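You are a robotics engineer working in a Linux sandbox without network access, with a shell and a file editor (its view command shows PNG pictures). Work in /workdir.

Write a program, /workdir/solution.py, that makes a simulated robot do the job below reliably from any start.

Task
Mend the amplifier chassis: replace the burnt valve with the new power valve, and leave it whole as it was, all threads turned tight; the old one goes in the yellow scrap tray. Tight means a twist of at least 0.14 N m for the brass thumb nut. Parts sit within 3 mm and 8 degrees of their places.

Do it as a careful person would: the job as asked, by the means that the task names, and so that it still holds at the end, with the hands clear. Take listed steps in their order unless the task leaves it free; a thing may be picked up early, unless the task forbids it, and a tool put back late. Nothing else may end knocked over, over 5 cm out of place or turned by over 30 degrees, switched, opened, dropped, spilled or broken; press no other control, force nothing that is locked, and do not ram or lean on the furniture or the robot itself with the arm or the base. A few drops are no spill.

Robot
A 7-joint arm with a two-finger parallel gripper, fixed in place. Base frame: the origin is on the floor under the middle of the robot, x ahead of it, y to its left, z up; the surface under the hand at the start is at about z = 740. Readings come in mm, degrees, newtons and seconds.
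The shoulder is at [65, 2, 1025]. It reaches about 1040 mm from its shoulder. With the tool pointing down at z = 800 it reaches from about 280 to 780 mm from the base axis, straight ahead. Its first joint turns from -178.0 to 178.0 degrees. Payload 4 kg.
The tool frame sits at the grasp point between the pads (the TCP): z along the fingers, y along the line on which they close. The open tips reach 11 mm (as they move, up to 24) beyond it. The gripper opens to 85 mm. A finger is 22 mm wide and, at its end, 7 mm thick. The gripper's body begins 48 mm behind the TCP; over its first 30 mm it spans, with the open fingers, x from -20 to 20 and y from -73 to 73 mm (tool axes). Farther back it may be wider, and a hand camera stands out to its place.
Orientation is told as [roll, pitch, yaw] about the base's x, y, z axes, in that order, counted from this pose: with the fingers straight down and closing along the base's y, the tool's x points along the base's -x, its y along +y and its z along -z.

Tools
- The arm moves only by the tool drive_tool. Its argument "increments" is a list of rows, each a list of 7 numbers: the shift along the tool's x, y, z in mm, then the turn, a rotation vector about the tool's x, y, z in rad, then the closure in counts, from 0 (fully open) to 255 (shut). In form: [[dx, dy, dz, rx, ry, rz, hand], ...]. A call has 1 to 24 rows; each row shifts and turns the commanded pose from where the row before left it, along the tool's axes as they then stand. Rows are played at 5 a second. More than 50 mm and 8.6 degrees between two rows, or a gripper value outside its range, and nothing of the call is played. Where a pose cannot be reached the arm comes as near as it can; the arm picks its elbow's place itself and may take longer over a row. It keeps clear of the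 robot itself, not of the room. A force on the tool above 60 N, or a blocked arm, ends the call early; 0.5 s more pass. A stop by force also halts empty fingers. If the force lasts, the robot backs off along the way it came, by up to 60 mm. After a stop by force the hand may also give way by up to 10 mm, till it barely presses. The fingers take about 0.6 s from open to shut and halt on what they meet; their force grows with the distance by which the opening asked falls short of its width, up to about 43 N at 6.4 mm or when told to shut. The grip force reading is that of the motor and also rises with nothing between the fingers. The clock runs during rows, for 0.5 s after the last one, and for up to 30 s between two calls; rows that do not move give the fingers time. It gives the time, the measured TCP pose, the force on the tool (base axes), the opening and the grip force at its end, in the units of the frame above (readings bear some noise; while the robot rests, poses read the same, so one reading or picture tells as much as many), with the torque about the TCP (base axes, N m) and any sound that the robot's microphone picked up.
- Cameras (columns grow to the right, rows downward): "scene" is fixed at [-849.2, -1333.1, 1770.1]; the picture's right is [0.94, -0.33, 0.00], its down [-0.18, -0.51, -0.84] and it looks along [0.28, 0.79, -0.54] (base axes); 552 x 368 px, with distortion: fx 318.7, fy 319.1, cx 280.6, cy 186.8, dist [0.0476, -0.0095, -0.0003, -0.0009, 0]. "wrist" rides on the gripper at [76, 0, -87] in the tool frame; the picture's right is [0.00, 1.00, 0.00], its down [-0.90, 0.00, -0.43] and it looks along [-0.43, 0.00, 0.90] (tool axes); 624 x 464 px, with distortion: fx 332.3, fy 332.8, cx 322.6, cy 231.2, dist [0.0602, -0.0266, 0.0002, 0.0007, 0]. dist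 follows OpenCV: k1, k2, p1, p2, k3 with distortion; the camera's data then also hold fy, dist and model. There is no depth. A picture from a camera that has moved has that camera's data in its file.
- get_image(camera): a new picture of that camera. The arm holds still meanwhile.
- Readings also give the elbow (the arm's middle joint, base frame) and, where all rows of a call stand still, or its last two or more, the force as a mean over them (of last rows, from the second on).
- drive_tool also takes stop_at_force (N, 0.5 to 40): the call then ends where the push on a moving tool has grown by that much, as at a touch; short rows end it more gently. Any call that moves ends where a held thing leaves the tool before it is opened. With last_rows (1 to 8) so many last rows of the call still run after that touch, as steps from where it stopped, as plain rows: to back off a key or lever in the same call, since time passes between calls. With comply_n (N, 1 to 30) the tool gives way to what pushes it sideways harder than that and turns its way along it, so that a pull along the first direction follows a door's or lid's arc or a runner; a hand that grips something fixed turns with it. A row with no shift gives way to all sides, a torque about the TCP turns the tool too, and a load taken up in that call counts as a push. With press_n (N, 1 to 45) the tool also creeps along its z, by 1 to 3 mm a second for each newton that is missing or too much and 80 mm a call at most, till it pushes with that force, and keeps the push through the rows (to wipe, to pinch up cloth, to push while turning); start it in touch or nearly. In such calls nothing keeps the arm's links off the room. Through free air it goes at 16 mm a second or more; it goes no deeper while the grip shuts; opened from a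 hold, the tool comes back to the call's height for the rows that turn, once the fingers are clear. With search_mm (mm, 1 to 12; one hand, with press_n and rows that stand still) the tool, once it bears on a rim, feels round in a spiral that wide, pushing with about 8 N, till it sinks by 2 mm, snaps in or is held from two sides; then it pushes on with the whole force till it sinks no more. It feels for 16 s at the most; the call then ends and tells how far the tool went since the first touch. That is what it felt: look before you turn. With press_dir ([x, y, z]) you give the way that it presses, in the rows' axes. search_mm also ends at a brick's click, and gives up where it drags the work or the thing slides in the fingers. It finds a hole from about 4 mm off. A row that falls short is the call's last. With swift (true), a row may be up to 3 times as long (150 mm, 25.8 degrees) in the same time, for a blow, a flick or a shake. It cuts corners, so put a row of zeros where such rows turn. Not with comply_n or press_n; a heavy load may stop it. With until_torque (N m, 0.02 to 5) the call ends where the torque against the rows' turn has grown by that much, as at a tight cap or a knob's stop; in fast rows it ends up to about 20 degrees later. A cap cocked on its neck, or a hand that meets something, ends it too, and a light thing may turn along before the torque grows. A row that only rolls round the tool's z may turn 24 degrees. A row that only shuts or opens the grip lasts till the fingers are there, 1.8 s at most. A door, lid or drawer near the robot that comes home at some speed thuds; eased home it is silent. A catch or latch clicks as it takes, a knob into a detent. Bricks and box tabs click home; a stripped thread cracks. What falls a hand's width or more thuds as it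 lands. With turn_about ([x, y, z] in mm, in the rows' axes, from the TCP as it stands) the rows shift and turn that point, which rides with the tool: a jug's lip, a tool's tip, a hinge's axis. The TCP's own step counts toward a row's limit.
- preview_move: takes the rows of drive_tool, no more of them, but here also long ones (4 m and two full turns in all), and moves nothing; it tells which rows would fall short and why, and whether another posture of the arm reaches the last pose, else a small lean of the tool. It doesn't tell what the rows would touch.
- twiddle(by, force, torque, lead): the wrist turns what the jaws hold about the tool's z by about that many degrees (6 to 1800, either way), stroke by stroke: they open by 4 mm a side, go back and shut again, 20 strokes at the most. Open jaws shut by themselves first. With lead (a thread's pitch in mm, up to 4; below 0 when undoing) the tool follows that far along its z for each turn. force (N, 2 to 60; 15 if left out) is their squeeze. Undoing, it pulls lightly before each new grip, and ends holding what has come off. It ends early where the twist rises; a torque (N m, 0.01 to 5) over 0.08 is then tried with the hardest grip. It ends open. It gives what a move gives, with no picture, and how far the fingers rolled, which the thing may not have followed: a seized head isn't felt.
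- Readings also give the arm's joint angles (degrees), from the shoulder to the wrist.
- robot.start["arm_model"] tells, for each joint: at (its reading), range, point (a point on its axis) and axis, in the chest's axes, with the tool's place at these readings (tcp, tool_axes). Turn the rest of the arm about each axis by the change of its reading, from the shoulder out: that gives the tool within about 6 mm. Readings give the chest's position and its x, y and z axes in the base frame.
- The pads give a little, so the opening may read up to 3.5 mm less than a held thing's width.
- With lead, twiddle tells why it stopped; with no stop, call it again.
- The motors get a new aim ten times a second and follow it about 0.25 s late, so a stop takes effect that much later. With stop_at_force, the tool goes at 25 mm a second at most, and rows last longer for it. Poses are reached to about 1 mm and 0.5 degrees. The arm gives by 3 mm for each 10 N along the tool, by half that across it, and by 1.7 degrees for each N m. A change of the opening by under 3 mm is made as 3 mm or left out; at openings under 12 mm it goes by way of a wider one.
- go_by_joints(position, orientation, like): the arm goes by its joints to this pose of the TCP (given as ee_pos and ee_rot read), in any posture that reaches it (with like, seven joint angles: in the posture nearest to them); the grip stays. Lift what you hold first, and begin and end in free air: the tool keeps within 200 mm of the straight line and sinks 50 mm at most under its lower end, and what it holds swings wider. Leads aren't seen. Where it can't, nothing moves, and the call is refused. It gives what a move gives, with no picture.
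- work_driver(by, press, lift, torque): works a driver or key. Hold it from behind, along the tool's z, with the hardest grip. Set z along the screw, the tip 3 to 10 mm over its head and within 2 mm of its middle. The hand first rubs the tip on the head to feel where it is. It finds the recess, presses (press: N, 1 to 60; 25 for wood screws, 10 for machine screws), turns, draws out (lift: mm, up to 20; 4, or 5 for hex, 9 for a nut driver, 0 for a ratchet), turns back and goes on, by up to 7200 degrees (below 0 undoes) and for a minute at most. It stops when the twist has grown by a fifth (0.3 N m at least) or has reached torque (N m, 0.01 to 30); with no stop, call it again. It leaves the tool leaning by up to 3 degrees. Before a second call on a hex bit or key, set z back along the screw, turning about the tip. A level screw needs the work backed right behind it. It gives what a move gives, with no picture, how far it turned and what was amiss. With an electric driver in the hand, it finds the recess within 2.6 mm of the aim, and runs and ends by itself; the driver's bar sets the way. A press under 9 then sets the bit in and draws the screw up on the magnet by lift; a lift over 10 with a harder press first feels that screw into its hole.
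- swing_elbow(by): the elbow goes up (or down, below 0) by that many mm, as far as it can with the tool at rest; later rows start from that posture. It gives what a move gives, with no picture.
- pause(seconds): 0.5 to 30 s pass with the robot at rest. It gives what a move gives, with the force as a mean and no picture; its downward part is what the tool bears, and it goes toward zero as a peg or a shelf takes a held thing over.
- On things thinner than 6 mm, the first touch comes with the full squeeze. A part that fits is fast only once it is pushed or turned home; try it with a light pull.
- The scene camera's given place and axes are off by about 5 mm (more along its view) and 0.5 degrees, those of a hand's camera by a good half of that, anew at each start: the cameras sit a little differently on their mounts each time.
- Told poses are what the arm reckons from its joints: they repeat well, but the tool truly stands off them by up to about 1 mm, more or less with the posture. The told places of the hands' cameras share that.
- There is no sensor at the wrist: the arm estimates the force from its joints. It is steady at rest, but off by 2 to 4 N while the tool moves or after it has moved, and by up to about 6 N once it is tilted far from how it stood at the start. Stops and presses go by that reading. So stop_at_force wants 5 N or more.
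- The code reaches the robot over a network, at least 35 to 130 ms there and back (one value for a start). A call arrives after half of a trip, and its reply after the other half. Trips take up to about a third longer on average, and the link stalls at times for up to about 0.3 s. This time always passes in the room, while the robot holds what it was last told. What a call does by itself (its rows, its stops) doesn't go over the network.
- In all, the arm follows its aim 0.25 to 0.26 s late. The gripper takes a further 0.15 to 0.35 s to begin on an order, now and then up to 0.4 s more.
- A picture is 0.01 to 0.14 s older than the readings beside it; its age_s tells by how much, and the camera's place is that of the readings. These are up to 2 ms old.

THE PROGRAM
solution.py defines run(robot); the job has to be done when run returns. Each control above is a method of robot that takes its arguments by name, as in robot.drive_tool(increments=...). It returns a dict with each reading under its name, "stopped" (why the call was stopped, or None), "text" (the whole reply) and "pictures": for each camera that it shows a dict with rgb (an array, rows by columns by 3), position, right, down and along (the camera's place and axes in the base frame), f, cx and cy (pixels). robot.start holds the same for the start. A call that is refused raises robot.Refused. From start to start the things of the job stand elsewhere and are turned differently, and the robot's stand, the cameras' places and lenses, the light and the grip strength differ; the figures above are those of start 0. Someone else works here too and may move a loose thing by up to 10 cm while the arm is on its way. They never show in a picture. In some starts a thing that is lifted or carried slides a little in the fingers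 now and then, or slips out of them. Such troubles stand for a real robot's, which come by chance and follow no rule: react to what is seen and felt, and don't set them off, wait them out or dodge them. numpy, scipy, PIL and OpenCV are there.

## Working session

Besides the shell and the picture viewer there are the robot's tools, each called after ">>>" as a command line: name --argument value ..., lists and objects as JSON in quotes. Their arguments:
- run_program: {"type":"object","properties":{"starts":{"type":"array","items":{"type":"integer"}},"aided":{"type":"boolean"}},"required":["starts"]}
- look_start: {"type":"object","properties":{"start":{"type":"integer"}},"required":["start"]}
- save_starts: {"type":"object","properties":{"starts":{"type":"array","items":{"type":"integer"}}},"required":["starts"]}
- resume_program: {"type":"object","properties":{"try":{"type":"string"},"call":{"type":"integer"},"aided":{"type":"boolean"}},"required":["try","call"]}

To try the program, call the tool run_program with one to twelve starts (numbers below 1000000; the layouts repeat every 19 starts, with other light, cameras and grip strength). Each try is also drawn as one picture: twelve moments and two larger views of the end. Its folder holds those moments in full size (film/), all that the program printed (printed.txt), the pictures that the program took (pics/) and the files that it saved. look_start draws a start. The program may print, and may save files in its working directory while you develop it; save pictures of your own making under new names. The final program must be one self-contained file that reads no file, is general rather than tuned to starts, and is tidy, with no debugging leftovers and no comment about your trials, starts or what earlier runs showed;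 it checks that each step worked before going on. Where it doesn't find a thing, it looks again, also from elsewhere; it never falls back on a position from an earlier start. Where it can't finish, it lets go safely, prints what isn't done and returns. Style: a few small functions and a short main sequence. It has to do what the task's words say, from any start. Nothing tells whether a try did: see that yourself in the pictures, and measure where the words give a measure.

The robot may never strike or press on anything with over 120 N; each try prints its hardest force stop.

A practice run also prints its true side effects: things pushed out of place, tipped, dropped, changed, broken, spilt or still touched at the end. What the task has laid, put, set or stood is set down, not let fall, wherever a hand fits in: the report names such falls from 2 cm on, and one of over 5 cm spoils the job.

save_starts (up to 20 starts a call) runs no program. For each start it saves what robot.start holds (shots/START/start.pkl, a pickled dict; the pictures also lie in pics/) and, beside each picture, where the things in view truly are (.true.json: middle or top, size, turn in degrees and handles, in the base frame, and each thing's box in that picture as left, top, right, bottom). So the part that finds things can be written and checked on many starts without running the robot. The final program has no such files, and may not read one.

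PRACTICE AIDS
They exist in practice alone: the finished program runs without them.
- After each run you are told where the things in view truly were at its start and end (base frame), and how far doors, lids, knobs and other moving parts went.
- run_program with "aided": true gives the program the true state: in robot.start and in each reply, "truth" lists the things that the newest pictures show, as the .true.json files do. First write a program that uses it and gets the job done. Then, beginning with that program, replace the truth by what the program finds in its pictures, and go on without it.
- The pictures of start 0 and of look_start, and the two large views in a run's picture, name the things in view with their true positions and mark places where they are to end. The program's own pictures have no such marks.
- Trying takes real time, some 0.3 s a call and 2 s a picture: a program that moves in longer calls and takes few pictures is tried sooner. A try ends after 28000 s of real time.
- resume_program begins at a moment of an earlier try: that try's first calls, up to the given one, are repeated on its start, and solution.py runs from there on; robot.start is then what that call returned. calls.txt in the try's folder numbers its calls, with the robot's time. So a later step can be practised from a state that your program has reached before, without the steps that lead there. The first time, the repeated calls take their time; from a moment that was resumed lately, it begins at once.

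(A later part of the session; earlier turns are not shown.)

```bash
cd /workdir && sed -n 900,1370p solution_final1.py
```

```text
    def choose(self, options, room, but=None):
        """Of the options (cost, tool poses in turn), the poses of the cheapest that is in reach and leaves room.

        With a whim above 0 the costs are blurred by that much, so that a step that keeps failing is done another way.
        """
        ranked = []
        for cost, poses in options:
            strain, q = posture(poses)
            if np.isfinite(cost + strain):
                cost += strain + np.abs(q[0] - self.joints).max() / 200 + self.whim * self.dice.random()
                ranked.append((cost, len(ranked), poses))
        bare, things = hand_points(round(self.width) + (9 if self.load else 0)), self.bench.things(but)
        best, least = None, np.inf
        for cost, _, poses in sorted(ranked):
            if cost < least and self.is_free(poses[::-1], bare, 0.1, but):
                way = [poses[0]] + [pose for a, b in zip(poses, poses[1:]) for pose in steps_between(a, b, 12)[1:]]
                near = min(clearance(pose, bare, things) for pose in way)
                cost += 0.6 * max(0, 6 - near)
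                if cost < least and min(near, self.room(poses[0])) >= room and self.gate(poses[0]) is not None:
                    best, least = poses, cost
        return best

    def goes_straight(self, pose, q):
        """Whether a straight move to the pose is free and leaves the arm near the posture q, as no big turn does."""
        strain, angles = posture(steps_between(self.pose, pose))
        room = min(8, self.room(self.pose) - 1, self.room(pose) - 1)
        return (np.isfinite(strain) and room > 2 and gap(self.pose, pose)[1] < 55
                and max(unlike(angles[0], self.joints), unlike(angles[-1], q)) < 45
                and self.is_free(steps_between(self.pose, pose, 2 * room, room), self.points(), room))

    def travel(self, *poses):
        """Go to the first pose, over everything if need be, in a posture that also serves for the others."""
        pose = poses[0]
        if not self.goes_straight(pose, posture(poses)[1][0]):
            enter = self.gate(pose)
            if enter is None:
                raise Blocked("there is no way to the next pose")
            self.go_up()
            q = posture([enter, *poses])[1][0]
            if self.goes_straight(enter, q):
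                self.move(enter)
            if gap(self.pose, enter)[0] > 5 or gap(self.pose, enter)[1] > 3:
                self.swing(enter, q)
        if max(gap(self.pose, pose)) > 1.5:
            self.move(pose)
        if gap(self.pose, pose)[0] > 6 or gap(self.pose, pose)[1] > 4:
            raise Failed("the arm fell short of its pose")

    def go_up(self):
        gate = self.gate(self.pose)
        if self.rise(self.pose) > 3:
            self.move(raised(self.pose, self.rise(self.pose)) if gate is None else gate)

    def swing(self, pose, q):
        """Go by the joints, by way of higher postures if the direct way is too low or refused; else go straight."""
        for detour in range(3):
            stops = [self.joints, *higher(self.joints)[:detour], *higher(q)[:detour][::-1], q]
            way = [tool_pose(angles) for a, b in zip(stops, stops[1:]) for angles in np.linspace(a, b, 16)]
            if (self.is_free(way, self.points(), min(14, self.room(way[0]) - 1))
                    and all(self.by_joints(tool_pose(angles), angles) for angles in stops[1:-1])
                    and self.by_joints(pose, q)):
                return
        if not self.is_free(steps_between(self.pose, pose), self.points(), 8) or self.move(pose):
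            raise Blocked("there is no way to the next pose")

    def by_joints(self, pose, q, splits=2):
        angles = Rotation.from_matrix((pose @ DOWN)[:3, :3]).as_euler("xyz", degrees=True)
        try:
            reply = self.robot.go_by_joints(position=pose[:3, 3].tolist(), orientation=angles.tolist(), like=q.tolist())
        except self.robot.Refused:
            half = (self.joints + q) / 2
            return splits > 0 and all(self.by_joints(*leg, splits - 1) for leg in ((tool_pose(half), half), (pose, q)))
        self.aim = pose
        self.note(reply)
        return True

    def view_of(self, target, distance, slant=0, yaw=None):
        """Look at a point from about that far, that much off the vertical, and along that yaw if one is given."""
        sights = list(product(range(0, 360, 15), range(-20, 51, 10), (0.85, 1, 1.25)))
        poses = np.array([viewpoint(target, distance * scale, along, off) for along, off, scale in sights])
        hidden = self.bench.buried(target, (poses @ CAMERA)[:, :3, 3])
        costs = [abs(off - slant) / 8 + 3 * abs(scale - 1) + (0 if yaw is None else abs(wrap(along - yaw)) / 20)
                 for along, off, scale in sights]
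        poses = self.choose(zip(costs + hidden / 15, poses[:, None]), 15)
        if poses is None:
            raise Blocked("there is no place to look from")
        self.travel(*poses)
        return self.look(past_load=True)


# ---------------------------------------------------------------- finding things

def lookouts(arm, pose, distance):
    """Views (view, place looked at, distance): close over a pose, from farther off and other sides, then all over."""
    places = [(pose, scale * distance, slant, side)
              for scale, slant, side in ((1, 0, None), (1.7, 0, 90), (1.7, 20, -90), (2, 20, 180))]
    places += [(arm.bench["board"] @ shift(x, y), 380, 0, None)
               for x, y in ((0, -90), (220, -40), (220, 100), (0, 120), (-220, 100), (-220, -40))]
    for where, far, slant, side in places:
        with suppress(Blocked):
            yield arm.view_of(where[:3, 3], far, slant, side and outward(where) + side), where, far


def is_close(view, pose, distance):
    """Whether a view shows a place from near by and near its middle."""
    x, y, z = place(inv(view.camera), pose[:3, 3])
    return z < 1.4 * distance and np.hypot(x, y + 0.14 * z) < z / 5


def find(arm, kind, guess):
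    """Look for a thing that stands level on the board."""
    for view, where, far in lookouts(arm, guess, kind.distance):
        pose = kind.sight(view, flat(*where[:2, 3], yaw_of(guess), guess[2, 3]), 0.6 * far)
        if pose is not None and not is_close(view, pose, kind.distance):
            pose = kind.sight(arm.view_of(pose[:3, 3], kind.distance), pose, 30)
        if pose is not None:
            return pose
    raise Failed(f"the {kind.name} was not found")


def find_board(arm):
    """Look around for the grey board; gives a view of it."""
    view, first = arm.look(), outward(arm.pose)
    for side in sorted(range(-120, 121, 40), key=lambda side: abs(side - first)):
        for _ in range(3):
            score, guess = next(BOARD.search(view, shift(z=MAT), 850))
            if score < 0.25:
                break
            view = arm.view_of(guess[:3, 3], BOARD.distance)
            board = BOARD.sight(view, guess, 60)
            if board is not None:
                arm.bench["board"] = facing(board, outward(board) - 90)
                return view
        view = arm.view_of(place(flat(*SHOULDER[:2], side), (550, 0, MAT)), BOARD.distance)
    raise Failed("the board was not found")


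def find_chassis(arm):
    """Find the chassis again, in case it has been moved with all that is on it."""
    bench = arm.bench
    old, new = bench["chassis"], find(arm, CHASSIS, bench["chassis"])
    if gap(old, new)[0] > 3 or gap(old, new)[1] > 1.5:
        bench.update({name: new @ inv(old) @ pose for name, pose in bench.items() if pose[2, 3] > PLATE - 1})


def find_tray(arm):
    arm.bench["tray"] = find(arm, TRAY, arm.bench["tray"])


def calibrate(arm):
    """Work out the camera's mounting error and the chassis' exact pose from views of the two nuts."""
    bench = arm.bench
    near = min(map(bench.seat, STUDS), key=lambda pose: norm(pose[:2, 3]))
    views = [arm.view_of(bench.on_chassis(0, NUT_TOP)[:3, 3], GUARD.distance)]
    over = flat(*near[:2, 3], outward(near), NUT_TOP)
    for side, height in ((60, 140), (60, 55), (-60, 55), (-120, 110)):
        poses = arm.choose([(back / 5, [over @ shift(-back, 0, height) @ hand(side)]) for back in (0, 20, 40, 60)], 8)
        if poses:
            arm.travel(*poses)
            views.append(arm.look())
    seen = []
    for view, (name, x) in product(views, STUDS.items()):
        guesses = [pose for _, pose in NUT.matches(view, bench.seat(name), 18)] + [bench.seat(name)]
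        nut, quality = fit_pose([view], nut_outline, guesses, NUT.leeway)
        if quality > 0.65:
            seen.append((view, x, view.pixels(nut[:3, 3])))

    def misses(numbers):
        chassis = bench.on_chassis(0, NUT_TOP) @ flat(*numbers[6:])
        return np.concatenate([view.pixels(place(chassis, (x, 0, 0)), view.told @ twist(numbers[:6])) - pixel
                               for view, x, pixel in seen] + [numbers[:3] / 6, numbers[3:6] / 0.6])

    fit = least_squares(misses, np.zeros(9), loss="soft_l1")
    if len(seen) < 5 or len({x for _, x, _ in seen}) < 2 or np.median(np.abs(fit.fun)) > 1:
        raise Failed("the nuts were not seen well enough")
    arm.mount, bench["chassis"] = fit.x[:6], bench["chassis"] @ flat(*fit.x[6:])


def survey(arm):
    """Find board, chassis, tray and block."""
    bench = arm.bench
    bench.clear()
    view = find_board(arm)
    _, guess = next(GUARD.search(view, raised(bench["board"], GUARD_TOP - MAT), 300))
    bench["chassis"] = find(arm, CHASSIS, raised(guess, PLATE - GUARD_TOP))
    bench["guard"] = bench.seat("guard")
    calibrate(arm)
    bench.update({name: bench.seat(name) for name in ("guard", *STUDS)})
    bench["good valve"], bench["burnt valve"] = (bench.on_chassis(x, SOCKET_TOP) for x in (-SOCKET_X, SOCKET_X))
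    _, bench["tray"] = next(TRAY.search(view, raised(bench["board"], 20), 380))
    bench["block"] = bench["new valve"] = bench["board"] @ BLOCK_ON_BOARD


def tell_valves_apart(arm):
    """The burnt valve is the one with a milky instead of a black dome."""
    bench, names = arm.bench, ("burnt valve", "good valve")
    dome = np.array([circle(0, 0, 64.2 + 11.9 * np.cos(a), 13.7 * np.sin(a), 12) for a in (0.2, 0.4, 0.6, 0.8)])
    for slant in (0, 20, 30):
        view = arm.view_of(bench.on_chassis(0, GUARD_TOP)[:3, 3], 200, slant)
        shades = [np.median(view.colours(place(bench[name], dome)).min(axis=2)) + 10 for name in names]
        if max(shades) > 1.8 * min(shades):
            bench["good valve"], bench["burnt valve"] = (bench[names[i]] for i in np.argsort(shades))
            return
    raise Failed("neither valve looks burnt")


# ---------------------------------------------------------------- finding loose parts

def seen_resting(bench, name, view, pose, below):
    """A part's pose moved along the line of sight till it rests on what is lower than that height."""
    for _ in range(2):
        ray = pose[:3, 3] - view.camera[:3, 3]
        pose = shift(*ray / ray[2] * (bench.rest(name, pose, below) - pose)[2, 3]) @ pose
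    return pose


def spotted(bench, name, view, where, half):
    """Where a view shows a part on the board, the plate or higher up: (level pose, floor there), likeliest first."""
    kind, found = kind_of(name), []
    twins = [pose for other, pose in bench.items() if other != name and kind_of(other) == kind]
    for floor in (floor for floor in (MAT, PLATE, GUARD_TOP) if floor < view.camera[2, 3] - 90):
        for score, pose in PARTS[name].matches(view, flat(*where[:2, 3], 0, floor + RESTING[kind]), half):
            lying = seen_resting(bench, name, view, pose @ USUAL[kind], floor + 10)
            pose = lying @ inv(USUAL[kind])
            x, y, _ = place(inv(bench["board"]), pose[:3, 3])
            if (abs(x) < 450 and abs(y) < 220 and lowest(name, lying) > floor - 45
                    and all(gap(lying, twin)[0] > 14 for twin in twins)
                    and bench.buried(pose[:3, 3], view.camera[:3, 3], name) < 5):
                found.append((gap(pose, where)[0] / 1000 - score, len(found), pose, floor))
    return [match[2:] for match in sorted(found)]


def shows_collar(view, nut):
    """Whether a nut seen from above lies on its head."""
    return fit_pose([view], lambda eye: pieces(circle(0, 0, 0, 6.5, 20)), [nut], (0.3, 0.3, 0, 0, 0, 0))[1] > 0.6


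def examine(arm, name, view, guess, floor):
    """The exact pose of a part spotted in a close view, or None; one that lies askew takes a second view."""
    bench, kind, usual = arm.bench, PARTS[name], USUAL[kind_of(name)]
    seat = facing(bench.seat(name), yaw_of(guess))
    seats = [seat] if norm(seat[:2, 3] - guess[:2, 3]) < 15 and floor > PLATE else []
    slid = [guess @ shift(x) @ usual for x in (0, -10, 10, -20, 20) if abs(x) < kind.size / 5]
    pose, quality = fit_pose([view], kind.outline, seats + slid, kind.leeway)
    if quality > kind.quality + 0.17:
        return pose @ shift(z=-NUT_HEIGHT) @ turn("x", 180) if kind is NUT and shows_collar(view, pose) else pose
    guesses = [seen_resting(bench, name, view, guess @ rest, below)
               for below in (floor + 10, np.inf) for rest in kind.rests]
    guesses = list({each.round().tobytes(): each for each in guesses}.values())
    aside = arm.view_of(guess[:3, 3], kind.distance, 30)
    far = max(5, kind.size / 6)
    pose, quality = fit_pose([view, aside], kind.outline, guesses, (far, far, far, 8, 8, 8),
                             partial(bench.bears, name))
    if askew(name, pose) < 8:
        level = pose @ inv(usual)
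        pose = flat(*level[:2, 3], yaw_of(level), level[2, 3]) @ usual
    rested = bench.rest(name, pose, lowest(name, pose) + 5)
    return None if quality < kind.quality else rested if gap(pose, rested)[0] < 5 else pose


def find_lying(arm, name):
    """Find a part on the board, beside it or on the chassis, whichever way up it lies."""
    bench, distance, usual = arm.bench, PARTS[name].distance, USUAL[kind_of(name)]
    last = bench[name]
    for view, where, far in lookouts(arm, last @ inv(usual), distance):
        for guess, floor in spotted(bench, name, view, where, 0.7 * far)[:3]:
            close, bench[name] = view, guess @ usual
            if not is_close(view, guess, distance):
                close = arm.view_of(guess[:3, 3], distance)
            for guess, floor in spotted(bench, name, close, guess, distance / 5)[:1]:
                pose = examine(arm, name, close, guess, floor)
                if pose is not None:
                    return facing(pose, yaw_of(last))
        bench[name] = last
    raise Missing(f"the {name} was not found")


def sight(view, name, pose):
    """The exact pose of a part that should rest at about this one."""
    leeway = (3, 3, 0, 0, 0, 0 if is_upright(pose) and name != "guard" else 3)
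    seen, quality = fit_pose([view], PARTS[name].outline, [pose], leeway)
    if quality < (0.45 if kind_of(name) == "valve" or askew(name, pose) > 8 else 0.6):
        raise Failed(f"the {name} is not where it should be")
    return seen


def find_in_socket(arm, name):
    """The pose of a valve that stands in the free socket, be it only half in; None if it does not."""
    socket = arm.bench.seat(name)
    views = [arm.view_of(place(socket, (0, 0, 40)), 170, 35, yaw_of(socket) + side) for side in (50, 130)]
    leaning = [socket @ flat(0, 0, yaw, 9) @ turn("y", 14) for yaw in range(0, 360, 45)]
    valve, quality = fit_pose(views, PARTS[name].outline, [socket, raised(socket, 10), *leaning], (2, 2, 3, 3, 3, 0))
    return valve if quality > 0.55 else None


def find_in_block(arm):
    """The pose of the new valve if it stands in its block; None if it does not."""
    block = arm.bench["block"]
    view = arm.view_of(place(block, (0, 0, 25)), 180, 40, outward(block) + 15)
    _, seen = next(BLOCK.search(view, block, 20))
    valve, quality = fit_pose([view], valve_outline, [block, seen], (5, 5, 0, 0, 0, 0))
    return flat(*valve[:2, 3], yaw_of(arm.bench["new valve"]), BLOCK_TOP) if quality > 0.6 else None


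def find_stripe(arm, valve):
    """A standing valve's pose turned by its stripe; one that no view shows is on the side farthest from them all."""
    eyes = []
    for yaw in (yaw_of(valve) + 90, *(outward(valve) + side for side in (0, 60, -60, 120, -120))):
        view = arm.view_of(place(valve, (0, 0, 25)), 180, 40, yaw)
        seen, quality = fit_pose([view], valve_outline, [valve], (3, 3, 0, 0, 0, 0))
        striped = with_stripe(view, seen)
        if quality > 0.55 and striped is not None:
            return valve @ turn("z", yaw_of(inv(valve) @ striped))
        eyes.append(bearing(place(inv(valve), view.camera[:3, 3])))
    return valve @ turn("z", 90 + max(range(360), key=lambda side: min(abs(wrap(side - eye)) for eye in eyes)))


def is_over(pose, seat):
    return is_upright(pose) and norm(pose[:2, 3] - seat[:2, 3]) < 30


def locate(arm, name):
    """Find a part again, beginning where it was last."""
    bench, pose = arm.bench, None
    if name == "new valve" and is_over(bench[name], bench["block"]):
        pose = find_in_block(arm)
    elif kind_of(name) == "valve" and is_over(bench[name], bench.seat(name)):
        pose = find_in_socket(arm, name)
    bench[name] = find_lying(arm, name) if pose is None else pose
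    if name == "new valve" and pose is not None:
        bench[name] = find_stripe(arm, pose)


# ---------------------------------------------------------------- ways to hold a part

def top_grasp(name, yaw):
    """The hand straight over a nut or the guard."""
    return shift(z=GRIP_HEIGHT[kind_of(name)]) @ hand(yaw)


def valve_grasp(along, side, lean):
    """The hand on a valve: that far up, the camera that far round from the stripe, leaning off the valve's axis."""
    return shift(z=along) @ hand(90 + side, -lean) @ shift(z=-15)


def stands_up(grasp):
    """Whether a valve in this grasp can be set upright with the hand well over the bench."""
    return grasp[2, 2] < -0.55 and grasp[2, 0] < 0 and grasp[2, 3] > 40


def set_down(name, held, most=80):
    """A held part's pose over a floor at the origin, as near to how it usually lies as the hand can lean.

    A guard on its back stays so, unless it can be leant well past standing on its end to tip onto its feet.
    """
    kind, up = kind_of(name), held[:3, 2]
    if kind == "valve":
        up = unit(up * up[2] - (0, 0, 1))
    if kind == "guard" and tilt_of(held) < min(115 - most, 65):
        up, most = -up, 90
    leans = np.linspace(min(most, np.degrees(np.arccos(np.clip(-up[2], -1, 1)))), 0, 14)
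    axis = unit(np.cross(up, (0, 0, -1)))
    ups = Rotation.from_rotvec(-leans[:, None] * axis, degrees=True).apply((0, 0, -1))
    part = (place(held, POINTS[kind]) @ ups.T).min(axis=0)
    fingers = (hand_points(OPENING[kind] - 4) @ ups.T).min(axis=0) - 1.5
    best = np.argmax(np.minimum(fingers - part, -5))
    pose = DOWN @ twist(np.r_[0, 0, 0, leans[best] * axis]) @ held
    x, y, _ = place(pose, POINTS[kind]).mean(axis=0)
    tipping = 84 * (np.sign(pose[0, 0]) - pose[0, 0]) * np.sign(pose[2, 0]) if kind == "guard" else 0
    return shift(-x - tipping, -y, -min(part[best], fingers[best])) @ pose


def grip_lines(kind):
    """Where the fingers can close on a part, in its frame: (cost, point, direction)."""
    across = circle(0, 0, 0, 1, 28)[:14]
    if kind == "guard":
        return [(abs(x) / 30 + 2 * way[2], (x, 0, -8.5), way) for x in range(-72, 73, 18) for way in np.eye(3)[1:]]
    if kind == "nut":
        return [(0, (0, 0, -4.5), way) for way in across] + [(2, (0, 0, -6.5), np.eye(3)[2])]
    return [(abs(along - 46) / 10, (0, 0, along), way) for along in (10, 32, 38, 44, 50, 56, 62) for way in across]


def pinches(name, pose):
    """Tool poses (cost, pose) that close on a part where it lies, as deep as its floor lets the fingers go."""
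    kind = kind_of(name)
    fingers, tip, floor = hand_points(WIDTH[kind]), fingertip(WIDTH[kind]), lowest(name, pose) + 1.2
    offsets = (0, -6, 6) if kind == "nut" else (0,)
    for (cost, point, way), flip in product(grip_lines(kind), (1, -1)):
        point, y = place(pose, point), flip * pose[:3, :3] @ way
        if abs(y[2]) > 0.46:
            continue
        z, over = unit(y * y[2] - (0, 0, 1)), shift(*point)
        over[:3, :3] = np.c_[np.cross(y, z), y, z]
        for lean, off in product((0, -12, 12, -25, 25, -37, 37, -47, 47, -58, 58), offsets):
            tool = over @ turn("y", lean) @ shift(off, 0, -10 - abs(lean) / 7.5)
            tool = raised(tool, max(0, floor - place(tool, fingers)[:, 2].min()))
            x, _, depth = place(inv(tool), point)
            if abs(x) < 9.5 and depth < tip - 1.5 and place(inv(tool) @ pose, POINTS[kind])[:, 2].min() > -44:
                yield cost + abs(off) / 3 + 4 * abs(y[2]) + (lean / 50) ** 2 + max(0, depth - tip + 6) / 2, tool


def loose_grasps(name, pose):
    """Grasps (cost, tool pose in the part's frame) of a part that lies anyhow; the cheap ones can set it right."""
    for cost, tool in pinches(name, pose):
        grasp = inv(pose) @ tool
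        if name == "new valve":
            yield cost + (((180 - tilt_of(grasp)) / 50) ** 2 if stands_up(grasp) else 10), grasp
        else:
            yield cost + askew(name, set_down(name, inv(grasp))) / 8, grasp


# ---------------------------------------------------------------- taking and setting down

def plan_grasp(arm, name, grasps):
    """Open the fingers for a part; gives the way to the best of the grasps (cost, tool pose in its frame), or None."""
    part = arm.bench[name]
    arm.grip(OPENING[kind_of(name)])
    return arm.choose([(cost, [part @ grasp @ BACK, part @ grasp]) for cost, grasp in grasps], 1.5, name)


def reach_for(arm, name, grasps):
    """Bring the open fingers round a part, making sure on the way that it is still there."""
    bench = arm.bench
    poses = plan_grasp(arm, name, grasps)
    if poses is None:
        raise Missing(f"the {name} is out of reach")
    grasp = inv(bench[name]) @ poses[1]
    arm.travel(*poses)
    first = sight(arm.look(), name, bench[name])
    arm.settle(between(first @ grasp, first @ grasp @ BACK, 0.7))
    bench[name] = sight(arm.look(), name, first)
    if gap(first, bench[name])[0] > 3:
        raise Failed(f"the {name} has moved")
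    if arm.move(bench[name] @ grasp, 5, stop_at_force=10) and gap(arm.pose, bench[name] @ grasp)[0] > 3:
        arm.draw_back()
        raise Failed(f"the fingers met something on their way to the {name}")


def take(arm, name, grasps):
    """Grip a part and lift it straight off its place."""
    reach_for(arm, name, grasps)
    opened = arm.opening
    width = np.ptp(place(inv(arm.pose) @ arm.bench[name], POINTS[kind_of(name)])[:, 1])
    arm.grip(0)
    if not -7 < arm.width - width < 2.5:
        arm.grip(opened)
        arm.draw_back()
        raise Failed(f"the {name} is not between the fingers")
    arm.hold(name, arm.bench[name])
    lift(arm)


def lift(arm):
    name, start = arm.load, arm.aim
    if arm.move(raised(start, 25), 4, stop_at_force=38):
        arm.move(start, 4, stop_at_force=10)
        arm.release()
        raise Failed(f"the {name} does not come free")


def check_load(arm):
    """Measure how the upright load sits in the fingers, down which it may have slid; gives the view."""
    view, name = arm.look(), arm.load
    leeway = {"nut": (0.5, 0.5, 4, 0, 0, 0), "guard": (2, 2, 3, 1.5, 1.5, 1), "valve": (2, 2, 3, 1.5, 1.5, 1.5)}
    guesses = [raised(arm.carried, -slid) for slid in range(0, 25, 6)]
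    pose, quality = fit_pose([view], PARTS[name].outline, guesses, leeway[kind_of(name)])
    if quality < 0.5:
        raise Failed(f"the {name} is not seen in the fingers")
    arm.hold(name, pose)
    return view
```

```bash
cd /workdir && sed -n 1370,1840p solution_final1.py
```

```text
def hover(arm, places, height=40, room=0.5):
    """Carry the load to that height over the best of the places (cost, pose); gives that place."""
    tools = [(cost, arm.carrying(pose)) for cost, pose in places]
    poses = arm.choose([(cost, [raised(tool, height), tool, tool @ BACK]) for cost, tool in tools], room)
    if poses is None:
        raise Blocked(f"no place for the {arm.load} is in reach")
    arm.travel(*poses)
    return poses[1] @ arm.held


def height_over(arm, seat):
    return arm.carried[2, 3] - seat[2, 3]


def put_down(arm, places):
    """Set the load down on the best of the places."""
    seat = hover(arm, places, 30, 4.5)
    for _ in range(3):
        arm.move(arm.carrying(raised(seat, -5)), 4, stop_at_force=7)
        if height_over(arm, seat) < 6:
            break
    if height_over(arm, seat) > 20:
        raise Failed(f"something is in the way of the {arm.load}")
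    arm.release()


def touch_down(arm, seat, start):
    """Lower the load from a height over its seat until it touches."""
    arm.settle(arm.carrying(raised(seat, start)))
    arm.move(arm.carrying(raised(seat, -3)), 2, stop_at_force=7)


def lower(arm, seat, start, enough):
    """Lower the load onto its seat, feeling for the way in if it stops short; tells if it is in."""
    touch_down(arm, seat, start)
    if height_over(arm, seat) > enough:
        arm.press(10, search_mm=3)
    return height_over(arm, seat) <= enough


def hazard(bench, x, y):
    """The share of the ground round a place on the board that is off the table or, less bad, close to things."""
    around = np.vstack([circle(x, y, 0, radius, 24) for radius in range(30, 180, 30)])
    close = np.any([solid.aside(place(bench["board"], around)) < 25 for solid in bench.things(floor=MAT)], axis=0)
    return np.mean(np.where(around[:, 1] < -180, 1, 0.3 * close))


def open_places(bench, kind):
    """Level poses (cost, pose) where a kind of part lies free: on the mat or, for the guard, at need beside it."""
    plan, things = place(USUAL[kind], POINTS[kind]) * (1, 1, 0), bench.things(floor=MAT)
    for y, x in product(range(-110, 111, 20), range(-380, 381, 20)):
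        beside, risk = kind == "guard" and abs(x) > 303, hazard(bench, x, y) * (60 if kind == "nut" else 8)
        for yaw in range(0, 360, 30):
            along, across, _ = np.abs(place(flat(x, y, yaw), plan)).T
            inside = min(150 - across.max(), min(along.min() - 316, 430 - along.max()) if beside else 305 - along.max())
            spot = bench["board"] @ flat(x, y, yaw, beside * (TABLE - MAT))
            room = min(inside, clearance(spot, plan, things)) if inside > 4 else 0
            if room > 4:
                far = max(0, norm(spot[:2, 3] - SHOULDER[:2]) - 550)
                yield risk + far / 50 + (40 - room) / 10 + max(0, 10 - room) + 4 * beside, spot


def free_spots(arm, name, tool, held, most):
    """Poses (cost, pose) to which a part is soon carried from this tool pose, first those where it can be retaken."""
    kind, rest, awkward = kind_of(name), set_down(name, held, most), []
    lies = shift(z=GUARD_HEIGHT) if kind == "guard" and tilt_of(rest) < 90 else rest
    again = sorted(loose_grasps(name, lies), key=cost_of)[:2 if askew(name, lies) < 8 else 16]
    costs, spots = zip(*open_places(arm.bench, kind), (np.inf, tool))
    start, ends = (tool @ held)[:3, 3], (np.array(spots) @ rest)[:, :3, 3]
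    crossing = arm.bench.buried(np.r_[start[:2], PLATE - 5], ends * (1, 1, 0) + (0, 0, PLATE - 5), name)
    turns = np.array([gap(tool, spot @ rest @ inv(held))[1] for spot in spots])
    ways = norm(ends[:, :2] - start[:2], axis=1)
    costs = costs + ways / 100 + 5 * (ways < 30) + crossing / 40 + turns / 100 + 1.5 * (turns > 50)
    for i in np.argsort(costs)[:-1]:
        if np.isfinite(arm.effort(spots[i] @ rest @ inv(held), kind)):
            efforts = [cost - again[0][0] + arm.effort(spots[i] @ lies @ grasp, kind) for cost, grasp in again]
            if np.isfinite(efforts).any():
                yield costs[i] + min(efforts), spots[i] @ rest
            else:
                awkward.append((costs[i] + 30, spots[i] @ rest))
    yield from awkward


def sparing_guard(arm, spots):
    """The spots for a nut, dearer where they take the best place from the guard."""
    grasp = min(guard_grasps(arm.bench), key=cost_of)[1]
    wanted = islice(free_spots(arm, "guard", arm.bench["guard"] @ grasp, inv(grasp), 0), 60)
    kept = [solid for _, pose in sorted(wanted, key=cost_of)[:1] for solid in part_solids("guard", 0, pose)]
    return [(cost - min(20, clearance(spot, POINTS["nut"], kept)), spot) for cost, spot in spots]


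def park(arm):
    """Set the load down on a free place, with the hand leaning less if it has to."""
    for most in (80, 66, 45, 20):
        spots = islice(free_spots(arm, arm.load, arm.pose, arm.held, most), 250)
        if arm.load in STUDS and arm.bench.is_mounted("guard"):
            spots = sparing_guard(arm, spots)
        with suppress(Blocked):
            return put_down(arm, spots)
    raise Failed(f"there is no room for the {arm.load}")


def lies_ready(name, pose):
    return askew(name, pose) < 1 and lowest(name, pose) < MAT + 2


def lay_out(arm, name, grasps):
    """See to it that a nut or the guard, unless it is mounted, lies level where grasps(bench) can take it."""
    bench = arm.bench
    for _ in range(5):
        locate(arm, name)
        if bench.is_mounted(name) or lies_ready(name, bench[name]) and plan_grasp(arm, name, grasps(bench)):
            return
        take(arm, name, loose_grasps(name, bench[name]))
        park(arm)
    raise Failed(f"the {name} could not be laid the right way up")


# ---------------------------------------------------------------- the new valve

def standing_grasps(sides):
    return [(abs(side) / 20 + abs(lean - 20) / 15 + (along - 46) / 8, valve_grasp(along, side, lean))
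            for side in sides for lean in (15, 20, 25, 35, 45) for along in (46, 50, 54, 58)]


def plugging_grasps(bench):
    """Grasps that show the camera the stripe and leave the hand room at the socket."""
    solids = chassis_solids(bench["chassis"]) + Bench.shapes["valve"](bench["good valve"])
    fingers, grasps = hand_points(OPENING["valve"]), []
    for cost, grasp in standing_grasps(range(-30, 31, 10)):
        tool = bench.seat("new valve") @ grasp
        room = min(clearance(pose, fingers, solids) for pose in steps_between(tool, tool @ BACK, 14))
        if room > 2.5:
            grasps.append((cost + posture([raised(tool, 40), tool])[0] + 0.6 * max(0, 6 - room), grasp))
    return [(cost, grasp) for cost, grasp in grasps if np.isfinite(cost)]


def check_stripe(arm, view):
    """Note how the upright valve is turned in the fingers; tells if the view shows its stripe for that."""
    striped = with_stripe(view, arm.carried)
    if striped is not None:
        arm.hold(arm.load, striped)
    return striped is not None


def sight_block(arm):
    """The block's pose as seen past the valve that is held over it, from higher up if need be."""
    for _ in range(4):
        block = BLOCK.sight(check_load(arm), arm.bench["block"], 12)
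        if block is not None:
            arm.bench["block"] = block
            return block
        arm.move(raised(arm.pose, 20))
    raise Failed("the block is not where it should be")


def stand_in_block(arm):
    """Stand the held valve in its block, turned as far as the arm allows to where it is easily taken for the socket."""
    block, grasps = arm.bench["block"], sorted(plugging_grasps(arm.bench), key=cost_of)[:50]
    places = [flat(*block[:2, 3], yaw, BLOCK_TOP) for yaw in range(0, 360, 10)]
    hover(arm, [(0, pose) for pose in places], 45)
    check_stripe(arm, check_load(arm))
    efforts = [(min(cost + arm.effort(pose @ grasp, "valve") for cost, grasp in grasps), pose) for pose in places]
    seat = hover(arm, [(min(cost + gap(pose, other)[1] / 4 for cost, other in efforts), pose) for pose in places], 45)
    for _ in range(3):
        seat[:2, 3] = sight_block(arm)[:2, 3]
        if lower(arm, seat, 18, 4):
            return arm.release()
        arm.move(arm.carrying(raised(seat, 45)), 5)
    raise Failed("the new valve does not go into its block")


def put_by(arm):
    """Free the hand: the new valve goes into its block if it can, anything else onto the mat."""
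    if arm.load == "new valve" and stands_up(inv(arm.held)):
        with suppress(Failed):
            stand_in_block(arm)
    if arm.load:
        park(arm)


def ready_spare(arm):
    """Get the new valve to stand in its block so that it can be taken for the socket; gives the grasps for that."""
    bench, name = arm.bench, "new valve"
    grasps = plugging_grasps(bench)
    for _ in range(8):
        locate(arm, name)
        if is_over(bench[name], bench["block"]) and plan_grasp(arm, name, grasps) is not None:
            return grasps
        standing = is_upright(bench[name])
        take(arm, name, standing_grasps(range(-180, 180, 10)) if standing else loose_grasps(name, bench[name]))
        put_by(arm)
    raise Failed("the new valve could not be set upright")


def straighten(arm, over):
    """Bring the held valve upright over a pose, at the height and with the turn that it has."""
    arm.settle(arm.carrying(flat(*over[:2, 3], yaw_of(arm.carried), arm.carried[2, 3])))


def push_home(arm, socket):
    """Push the held valve down the rest of its way, setting it straight after each push; tells if it is home."""
    for force, highest in ((32, 12.5), (32, 8), (40, 8)):
        if 1.5 < height_over(arm, socket) < highest:
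            heard = arm.press(force)
            check_load(arm)
            straighten(arm, socket)
            if "snap" in heard:
                return True
    return height_over(arm, socket) < 2


def plug_in(arm):
    """Push the held valve into the socket, stripe to the front and a little to the back so that its key clears."""
    socket = arm.bench.seat("new valve")
    hover(arm, [(0, socket)], 45)
    for aside in ((0, 1.2), (0, 2.2), (1, 1.2), (-1, 1.2), (0, 0), (0, 1.2, 3), (0, 1.2, -3)):
        view = check_load(arm)
        seat = SOCKET.sight(view, socket, 10)
        if seat is None or not check_stripe(arm, view):
            raise Failed("the socket or the valve's stripe is not where it should be")
        room = clearance(arm.carrying(seat), hand_points(round(arm.width)), arm.bench.things())
        if place(inv(arm.held), (0, 0, 15))[2] > 62 or room < -1:
            raise Failed("the new valve has shifted too far in the fingers")
        touch_down(arm, seat @ flat(*aside), 17)
        if push_home(arm, seat):
            return arm.release()
        arm.move(raised(arm.pose, 40 - height_over(arm, seat)), 4)
    raise Failed("the new valve does not go into its socket")


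def fit_spare(arm):
    """Plug the new valve into the free socket and see that it stands home, upright and stripe to the arrow."""
    bench, name = arm.bench, "new valve"
    if not bench.is_mounted(name):
        take(arm, name, ready_spare(arm))
        plug_in(arm)
    for tilt in (2.5, 4, 6):
        locate(arm, name)
        if not bench.is_mounted(name):
            break
        if bench[name][2, 3] < SOCKET_TOP + 2 and tilt_of(bench[name]) < tilt:
            return
        reach_for(arm, name, standing_grasps(range(-90, 91, 10)))
        arm.grip(0)
        arm.hold(name, bench[name])
        straighten(arm, arm.carried)
        arm.press(32)
        arm.release()
    raise Failed("the new valve is not home in its socket")


# ---------------------------------------------------------------- the burnt valve

def tray_places(arm):
    """Poses (cost, pose) for the held valve on the tray's floor, level or with one end a little raised."""
    tray = arm.bench["tray"]
    for rest in (set_down(arm.load, arm.held, lean) for lean in range(25, 70, 10)):
        for yaw in range(0, 360, 10):
            pose = flat(*tray[:2, 3], yaw_of(tray) + yaw, TRAY_FLOOR) @ rest
            if askew(arm.load, pose) < 25 and clearance(pose, POINTS["valve"], tray_solids(tray)[1:]) > 4:
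                yield askew(arm.load, pose) / 5, pose


def scrap(arm):
    """Pull the burnt valve, or pick it up, until it is seen to lie in the tray."""
    bench, name = arm.bench, "burnt valve"
    for _ in range(4):
        find_tray(arm)
        if not bench.is_mounted(name):
            locate(arm, name)
        if np.all(np.abs(place(inv(bench["tray"]) @ bench[name], [(0, 0, 0), (0, 0, 64)])) < (60, 45, 20)):
            return
        upright = [(abs(side) / 60 + (45 - lean) / 5 + (along - 48) / 8, valve_grasp(along, side, lean))
                   for side in range(-180, 180, 10) for lean in (25, 35, 45) for along in (48, 52, 56)]
        take(arm, name, upright if is_upright(bench[name]) else loose_grasps(name, bench[name]))
        find_tray(arm)
        put_down(arm, tray_places(arm))
    raise Failed("the burnt valve does not stay in the tray")


def remove_burnt_valve(arm):
    """Scrap the burnt valve; if it is out and gets lost from sight, it is looked for again at the end."""
    with suppress(Missing):
        scrap(arm)
    if arm.bench.is_mounted("burnt valve"):
        raise Failed("the burnt valve is still in its socket")


# ---------------------------------------------------------------- guard and nuts

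def guard_grasps(bench):
    grasps = top_grasp("guard", 0), top_grasp("guard", 180)
    return [(min(posture([bench.seat("guard") @ grasp])[0], 50), grasp) for grasp in grasps]


def remove_guard(arm):
    if arm.bench.is_mounted("guard"):
        take(arm, "guard", [(cost, raised(grasp, -9)) for cost, grasp in guard_grasps(arm.bench)])
        park(arm)
    lay_out(arm, "guard", guard_grasps)
    if arm.bench.is_mounted("guard"):
        raise Failed("the guard is still on its studs")


def fit_guard(arm):
    bench = arm.bench
    lay_out(arm, "guard", guard_grasps)
    if not bench.is_mounted("guard"):
        take(arm, "guard", guard_grasps(bench))
        seat = hover(arm, [(yaw, bench.seat("guard") @ turn("z", yaw)) for yaw in (0, 180)], 45)
        check_load(arm)
        if not lower(arm, seat, 22, 2.5):
            arm.move(raised(arm.pose, 30), 5)
            raise Failed("the guard does not go onto its studs")
        arm.release()


def turning_grasp(bench, name, sense):
    """The grasp of a nut from which the wrist has a whole swing left in that sense."""
    return top_grasp(name, outward(bench.seat(name)) - 60 * sense - yaw_of(bench[name]))


def nut_grasps(name, bench):
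    return [(abs(off) / 40, turn("z", off) @ turning_grasp(bench, name, 1)) for off in range(-180, 180, 15)]


def unscrew(arm, name):
    """Turn a nut up its stud till it comes off in the fingers."""
    bench = arm.bench
    reach_for(arm, name, [(0, turning_grasp(bench, name, -1))])
    while bench[name][2, 3] < NUT_TOP + THREAD - PITCH:
        arm.spin(-1)
        bench[name] = raised(bench[name], PITCH * SWING / 360)
    if not any("come off" in arm.twiddle(-720) for _ in range(2)):
        arm.grip(OPENING["nut"])
        arm.draw_back()
        raise Failed(f"the {name} does not come off")
    arm.opening = 0
    arm.hold(name, arm.pose @ inv(top_grasp(name, 0)))
    lift(arm)


def remove_nut(arm, name):
    """Undo a nut and park it; one that falls out of reach may have to wait till the chassis is open."""
    if arm.bench.is_mounted(name):
        unscrew(arm, name)
        park(arm)
    with suppress(Missing):
        lay_out(arm, name, partial(nut_grasps, name))
    if arm.bench.is_mounted(name):
        raise Failed(f"the {name} is still on its stud")


def gather_nuts(arm):
    for name in STUDS:
        if not lies_ready(name, arm.bench[name]):
            lay_out(arm, name, partial(nut_grasps, name))


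def set_on_stud(arm, name):
    """Bring a nut onto the start of its thread and leave the open fingers round it."""
    bench = arm.bench
    take(arm, name, nut_grasps(name, bench))
    stud = raised(bench.seat(name), THREAD)
    seat = hover(arm, [(0, flat(*stud[:2, 3], yaw_of(hand(outward(stud) - 60) @ arm.held), stud[2, 3]))], 35)
    check_load(arm)
    if not lower(arm, seat, 13, 3):
        arm.move(raised(arm.pose, 30), 5)
        raise Failed(f"the {name} does not go onto its stud")
    bench[name], arm.load = flat(*arm.carried[:2, 3], 0, stud[2, 3]), None
    arm.grip(WIDTH["nut"] + 10)
    arm.settle(bench[name] @ turning_grasp(bench, name, 1))


def tighten(arm, name):
    """Turn the nut between the fingers down until a further twist no longer moves it."""
    bench = arm.bench
    while bench[name][2, 3] > NUT_TOP + 1.2 * PITCH:
        arm.spin(1)
        bench[name] = raised(bench[name], -PITCH * SWING / 360)
    bench[name] = flat(*bench[name][:2, 3], 0, NUT_TOP)
    tight = False
    for _ in range(8):
        was_tight, tight = tight, "torque" in arm.twiddle(720, torque=TIGHT)
        if was_tight and tight and abs(arm.state["fingers rolled"]) < 90:
            return arm.draw_back()
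        if arm.width < WIDTH["nut"] / 2:
            break
        arm.move(raised(arm.pose, NUT_TOP + GRIP_HEIGHT["nut"] - arm.pose[2, 3]))
    arm.draw_back()
    raise Failed(f"the {name} does not get tight")


def fit_nut(arm, name):
    lay_out(arm, name, partial(nut_grasps, name))
    if arm.bench.is_mounted(name):
        reach_for(arm, name, [(0, turning_grasp(arm.bench, name, 1))])
    else:
        set_on_stud(arm, name)
    tighten(arm, name)


def inspect(arm):
    """See that the guard lies on its posts with both nuts right down on it."""
    seat = arm.bench.seat("guard")
    view = arm.view_of(seat[:3, 3], 200, 30)
    guard, quality = fit_pose([view], guard_outline, [seat], (3, 3, 0, 0, 0, 3))
    for name, x in STUDS.items():
        nut = guard @ shift(x, 0, NUT_HEIGHT)
        if quality < 0.45 or gap(sight(view, name, nut), nut)[0] > 2.5:
            raise Failed(f"the {name} does not sit on the guard")


# ---------------------------------------------------------------- the job

def attempt(arm, step):
    """Do a step; if it fails, look where the chassis is now, free the hand and go on from the state reached."""
    for arm.whim in (0, 0, 2, 4, 6, 8):
        try:
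            put_by(arm)
            return step(arm)
        except (Failed, arm.robot.Refused) as failure:
            print(f"Trouble: {failure}.")
        if step is not survey:
            with suppress(Failed, arm.robot.Refused):
                find_chassis(arm)
                if not arm.load:
                    arm.grip(OPENING["guard"])
    raise Failed("the step keeps failing")


def hands_clear(arm):
    """Set down what is held, where it is if there is no better place, and go up."""
    with suppress(Failed, arm.robot.Refused):
        put_by(arm)
    if arm.load:
        arm.move(raised(arm.pose, TABLE - lowest(arm.load, arm.carried)), 5, stop_at_force=7)
        arm.release()
    arm.go_up()
    arm.move(raised(arm.pose, 40))


def run(robot):
    arm = Arm(robot, Bench())
    steps = [("find the things", survey),
             ("stand the new valve ready", ready_spare),
             *[(f"take off the {name}", partial(remove_nut, name=name)) for name in STUDS],
             ("take off the guard", remove_guard),
             ("tell which valve is burnt", tell_valves_apart),
             ("take out the burnt valve", remove_burnt_valve),
             ("have both nuts at hand", gather_nuts),
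             ("plug in the new valve", fit_spare),
             ("put the guard back", fit_guard),
             *[(f"tighten the {name}", partial(fit_nut, name=name)) for name in STUDS],
             ("see the burnt valve lie in the tray", scrap),
             ("see that the chassis is closed", inspect)]
    try:
        while steps:
            attempt(arm, steps[0][1])
            del steps[0]
        print("The amplifier is mended.")
    except (Failed, robot.Refused):
        print("Not done: " + "; ".join(task for task, _ in steps) + ".")
    with suppress(Failed, robot.Refused):
        hands_clear(arm)
```

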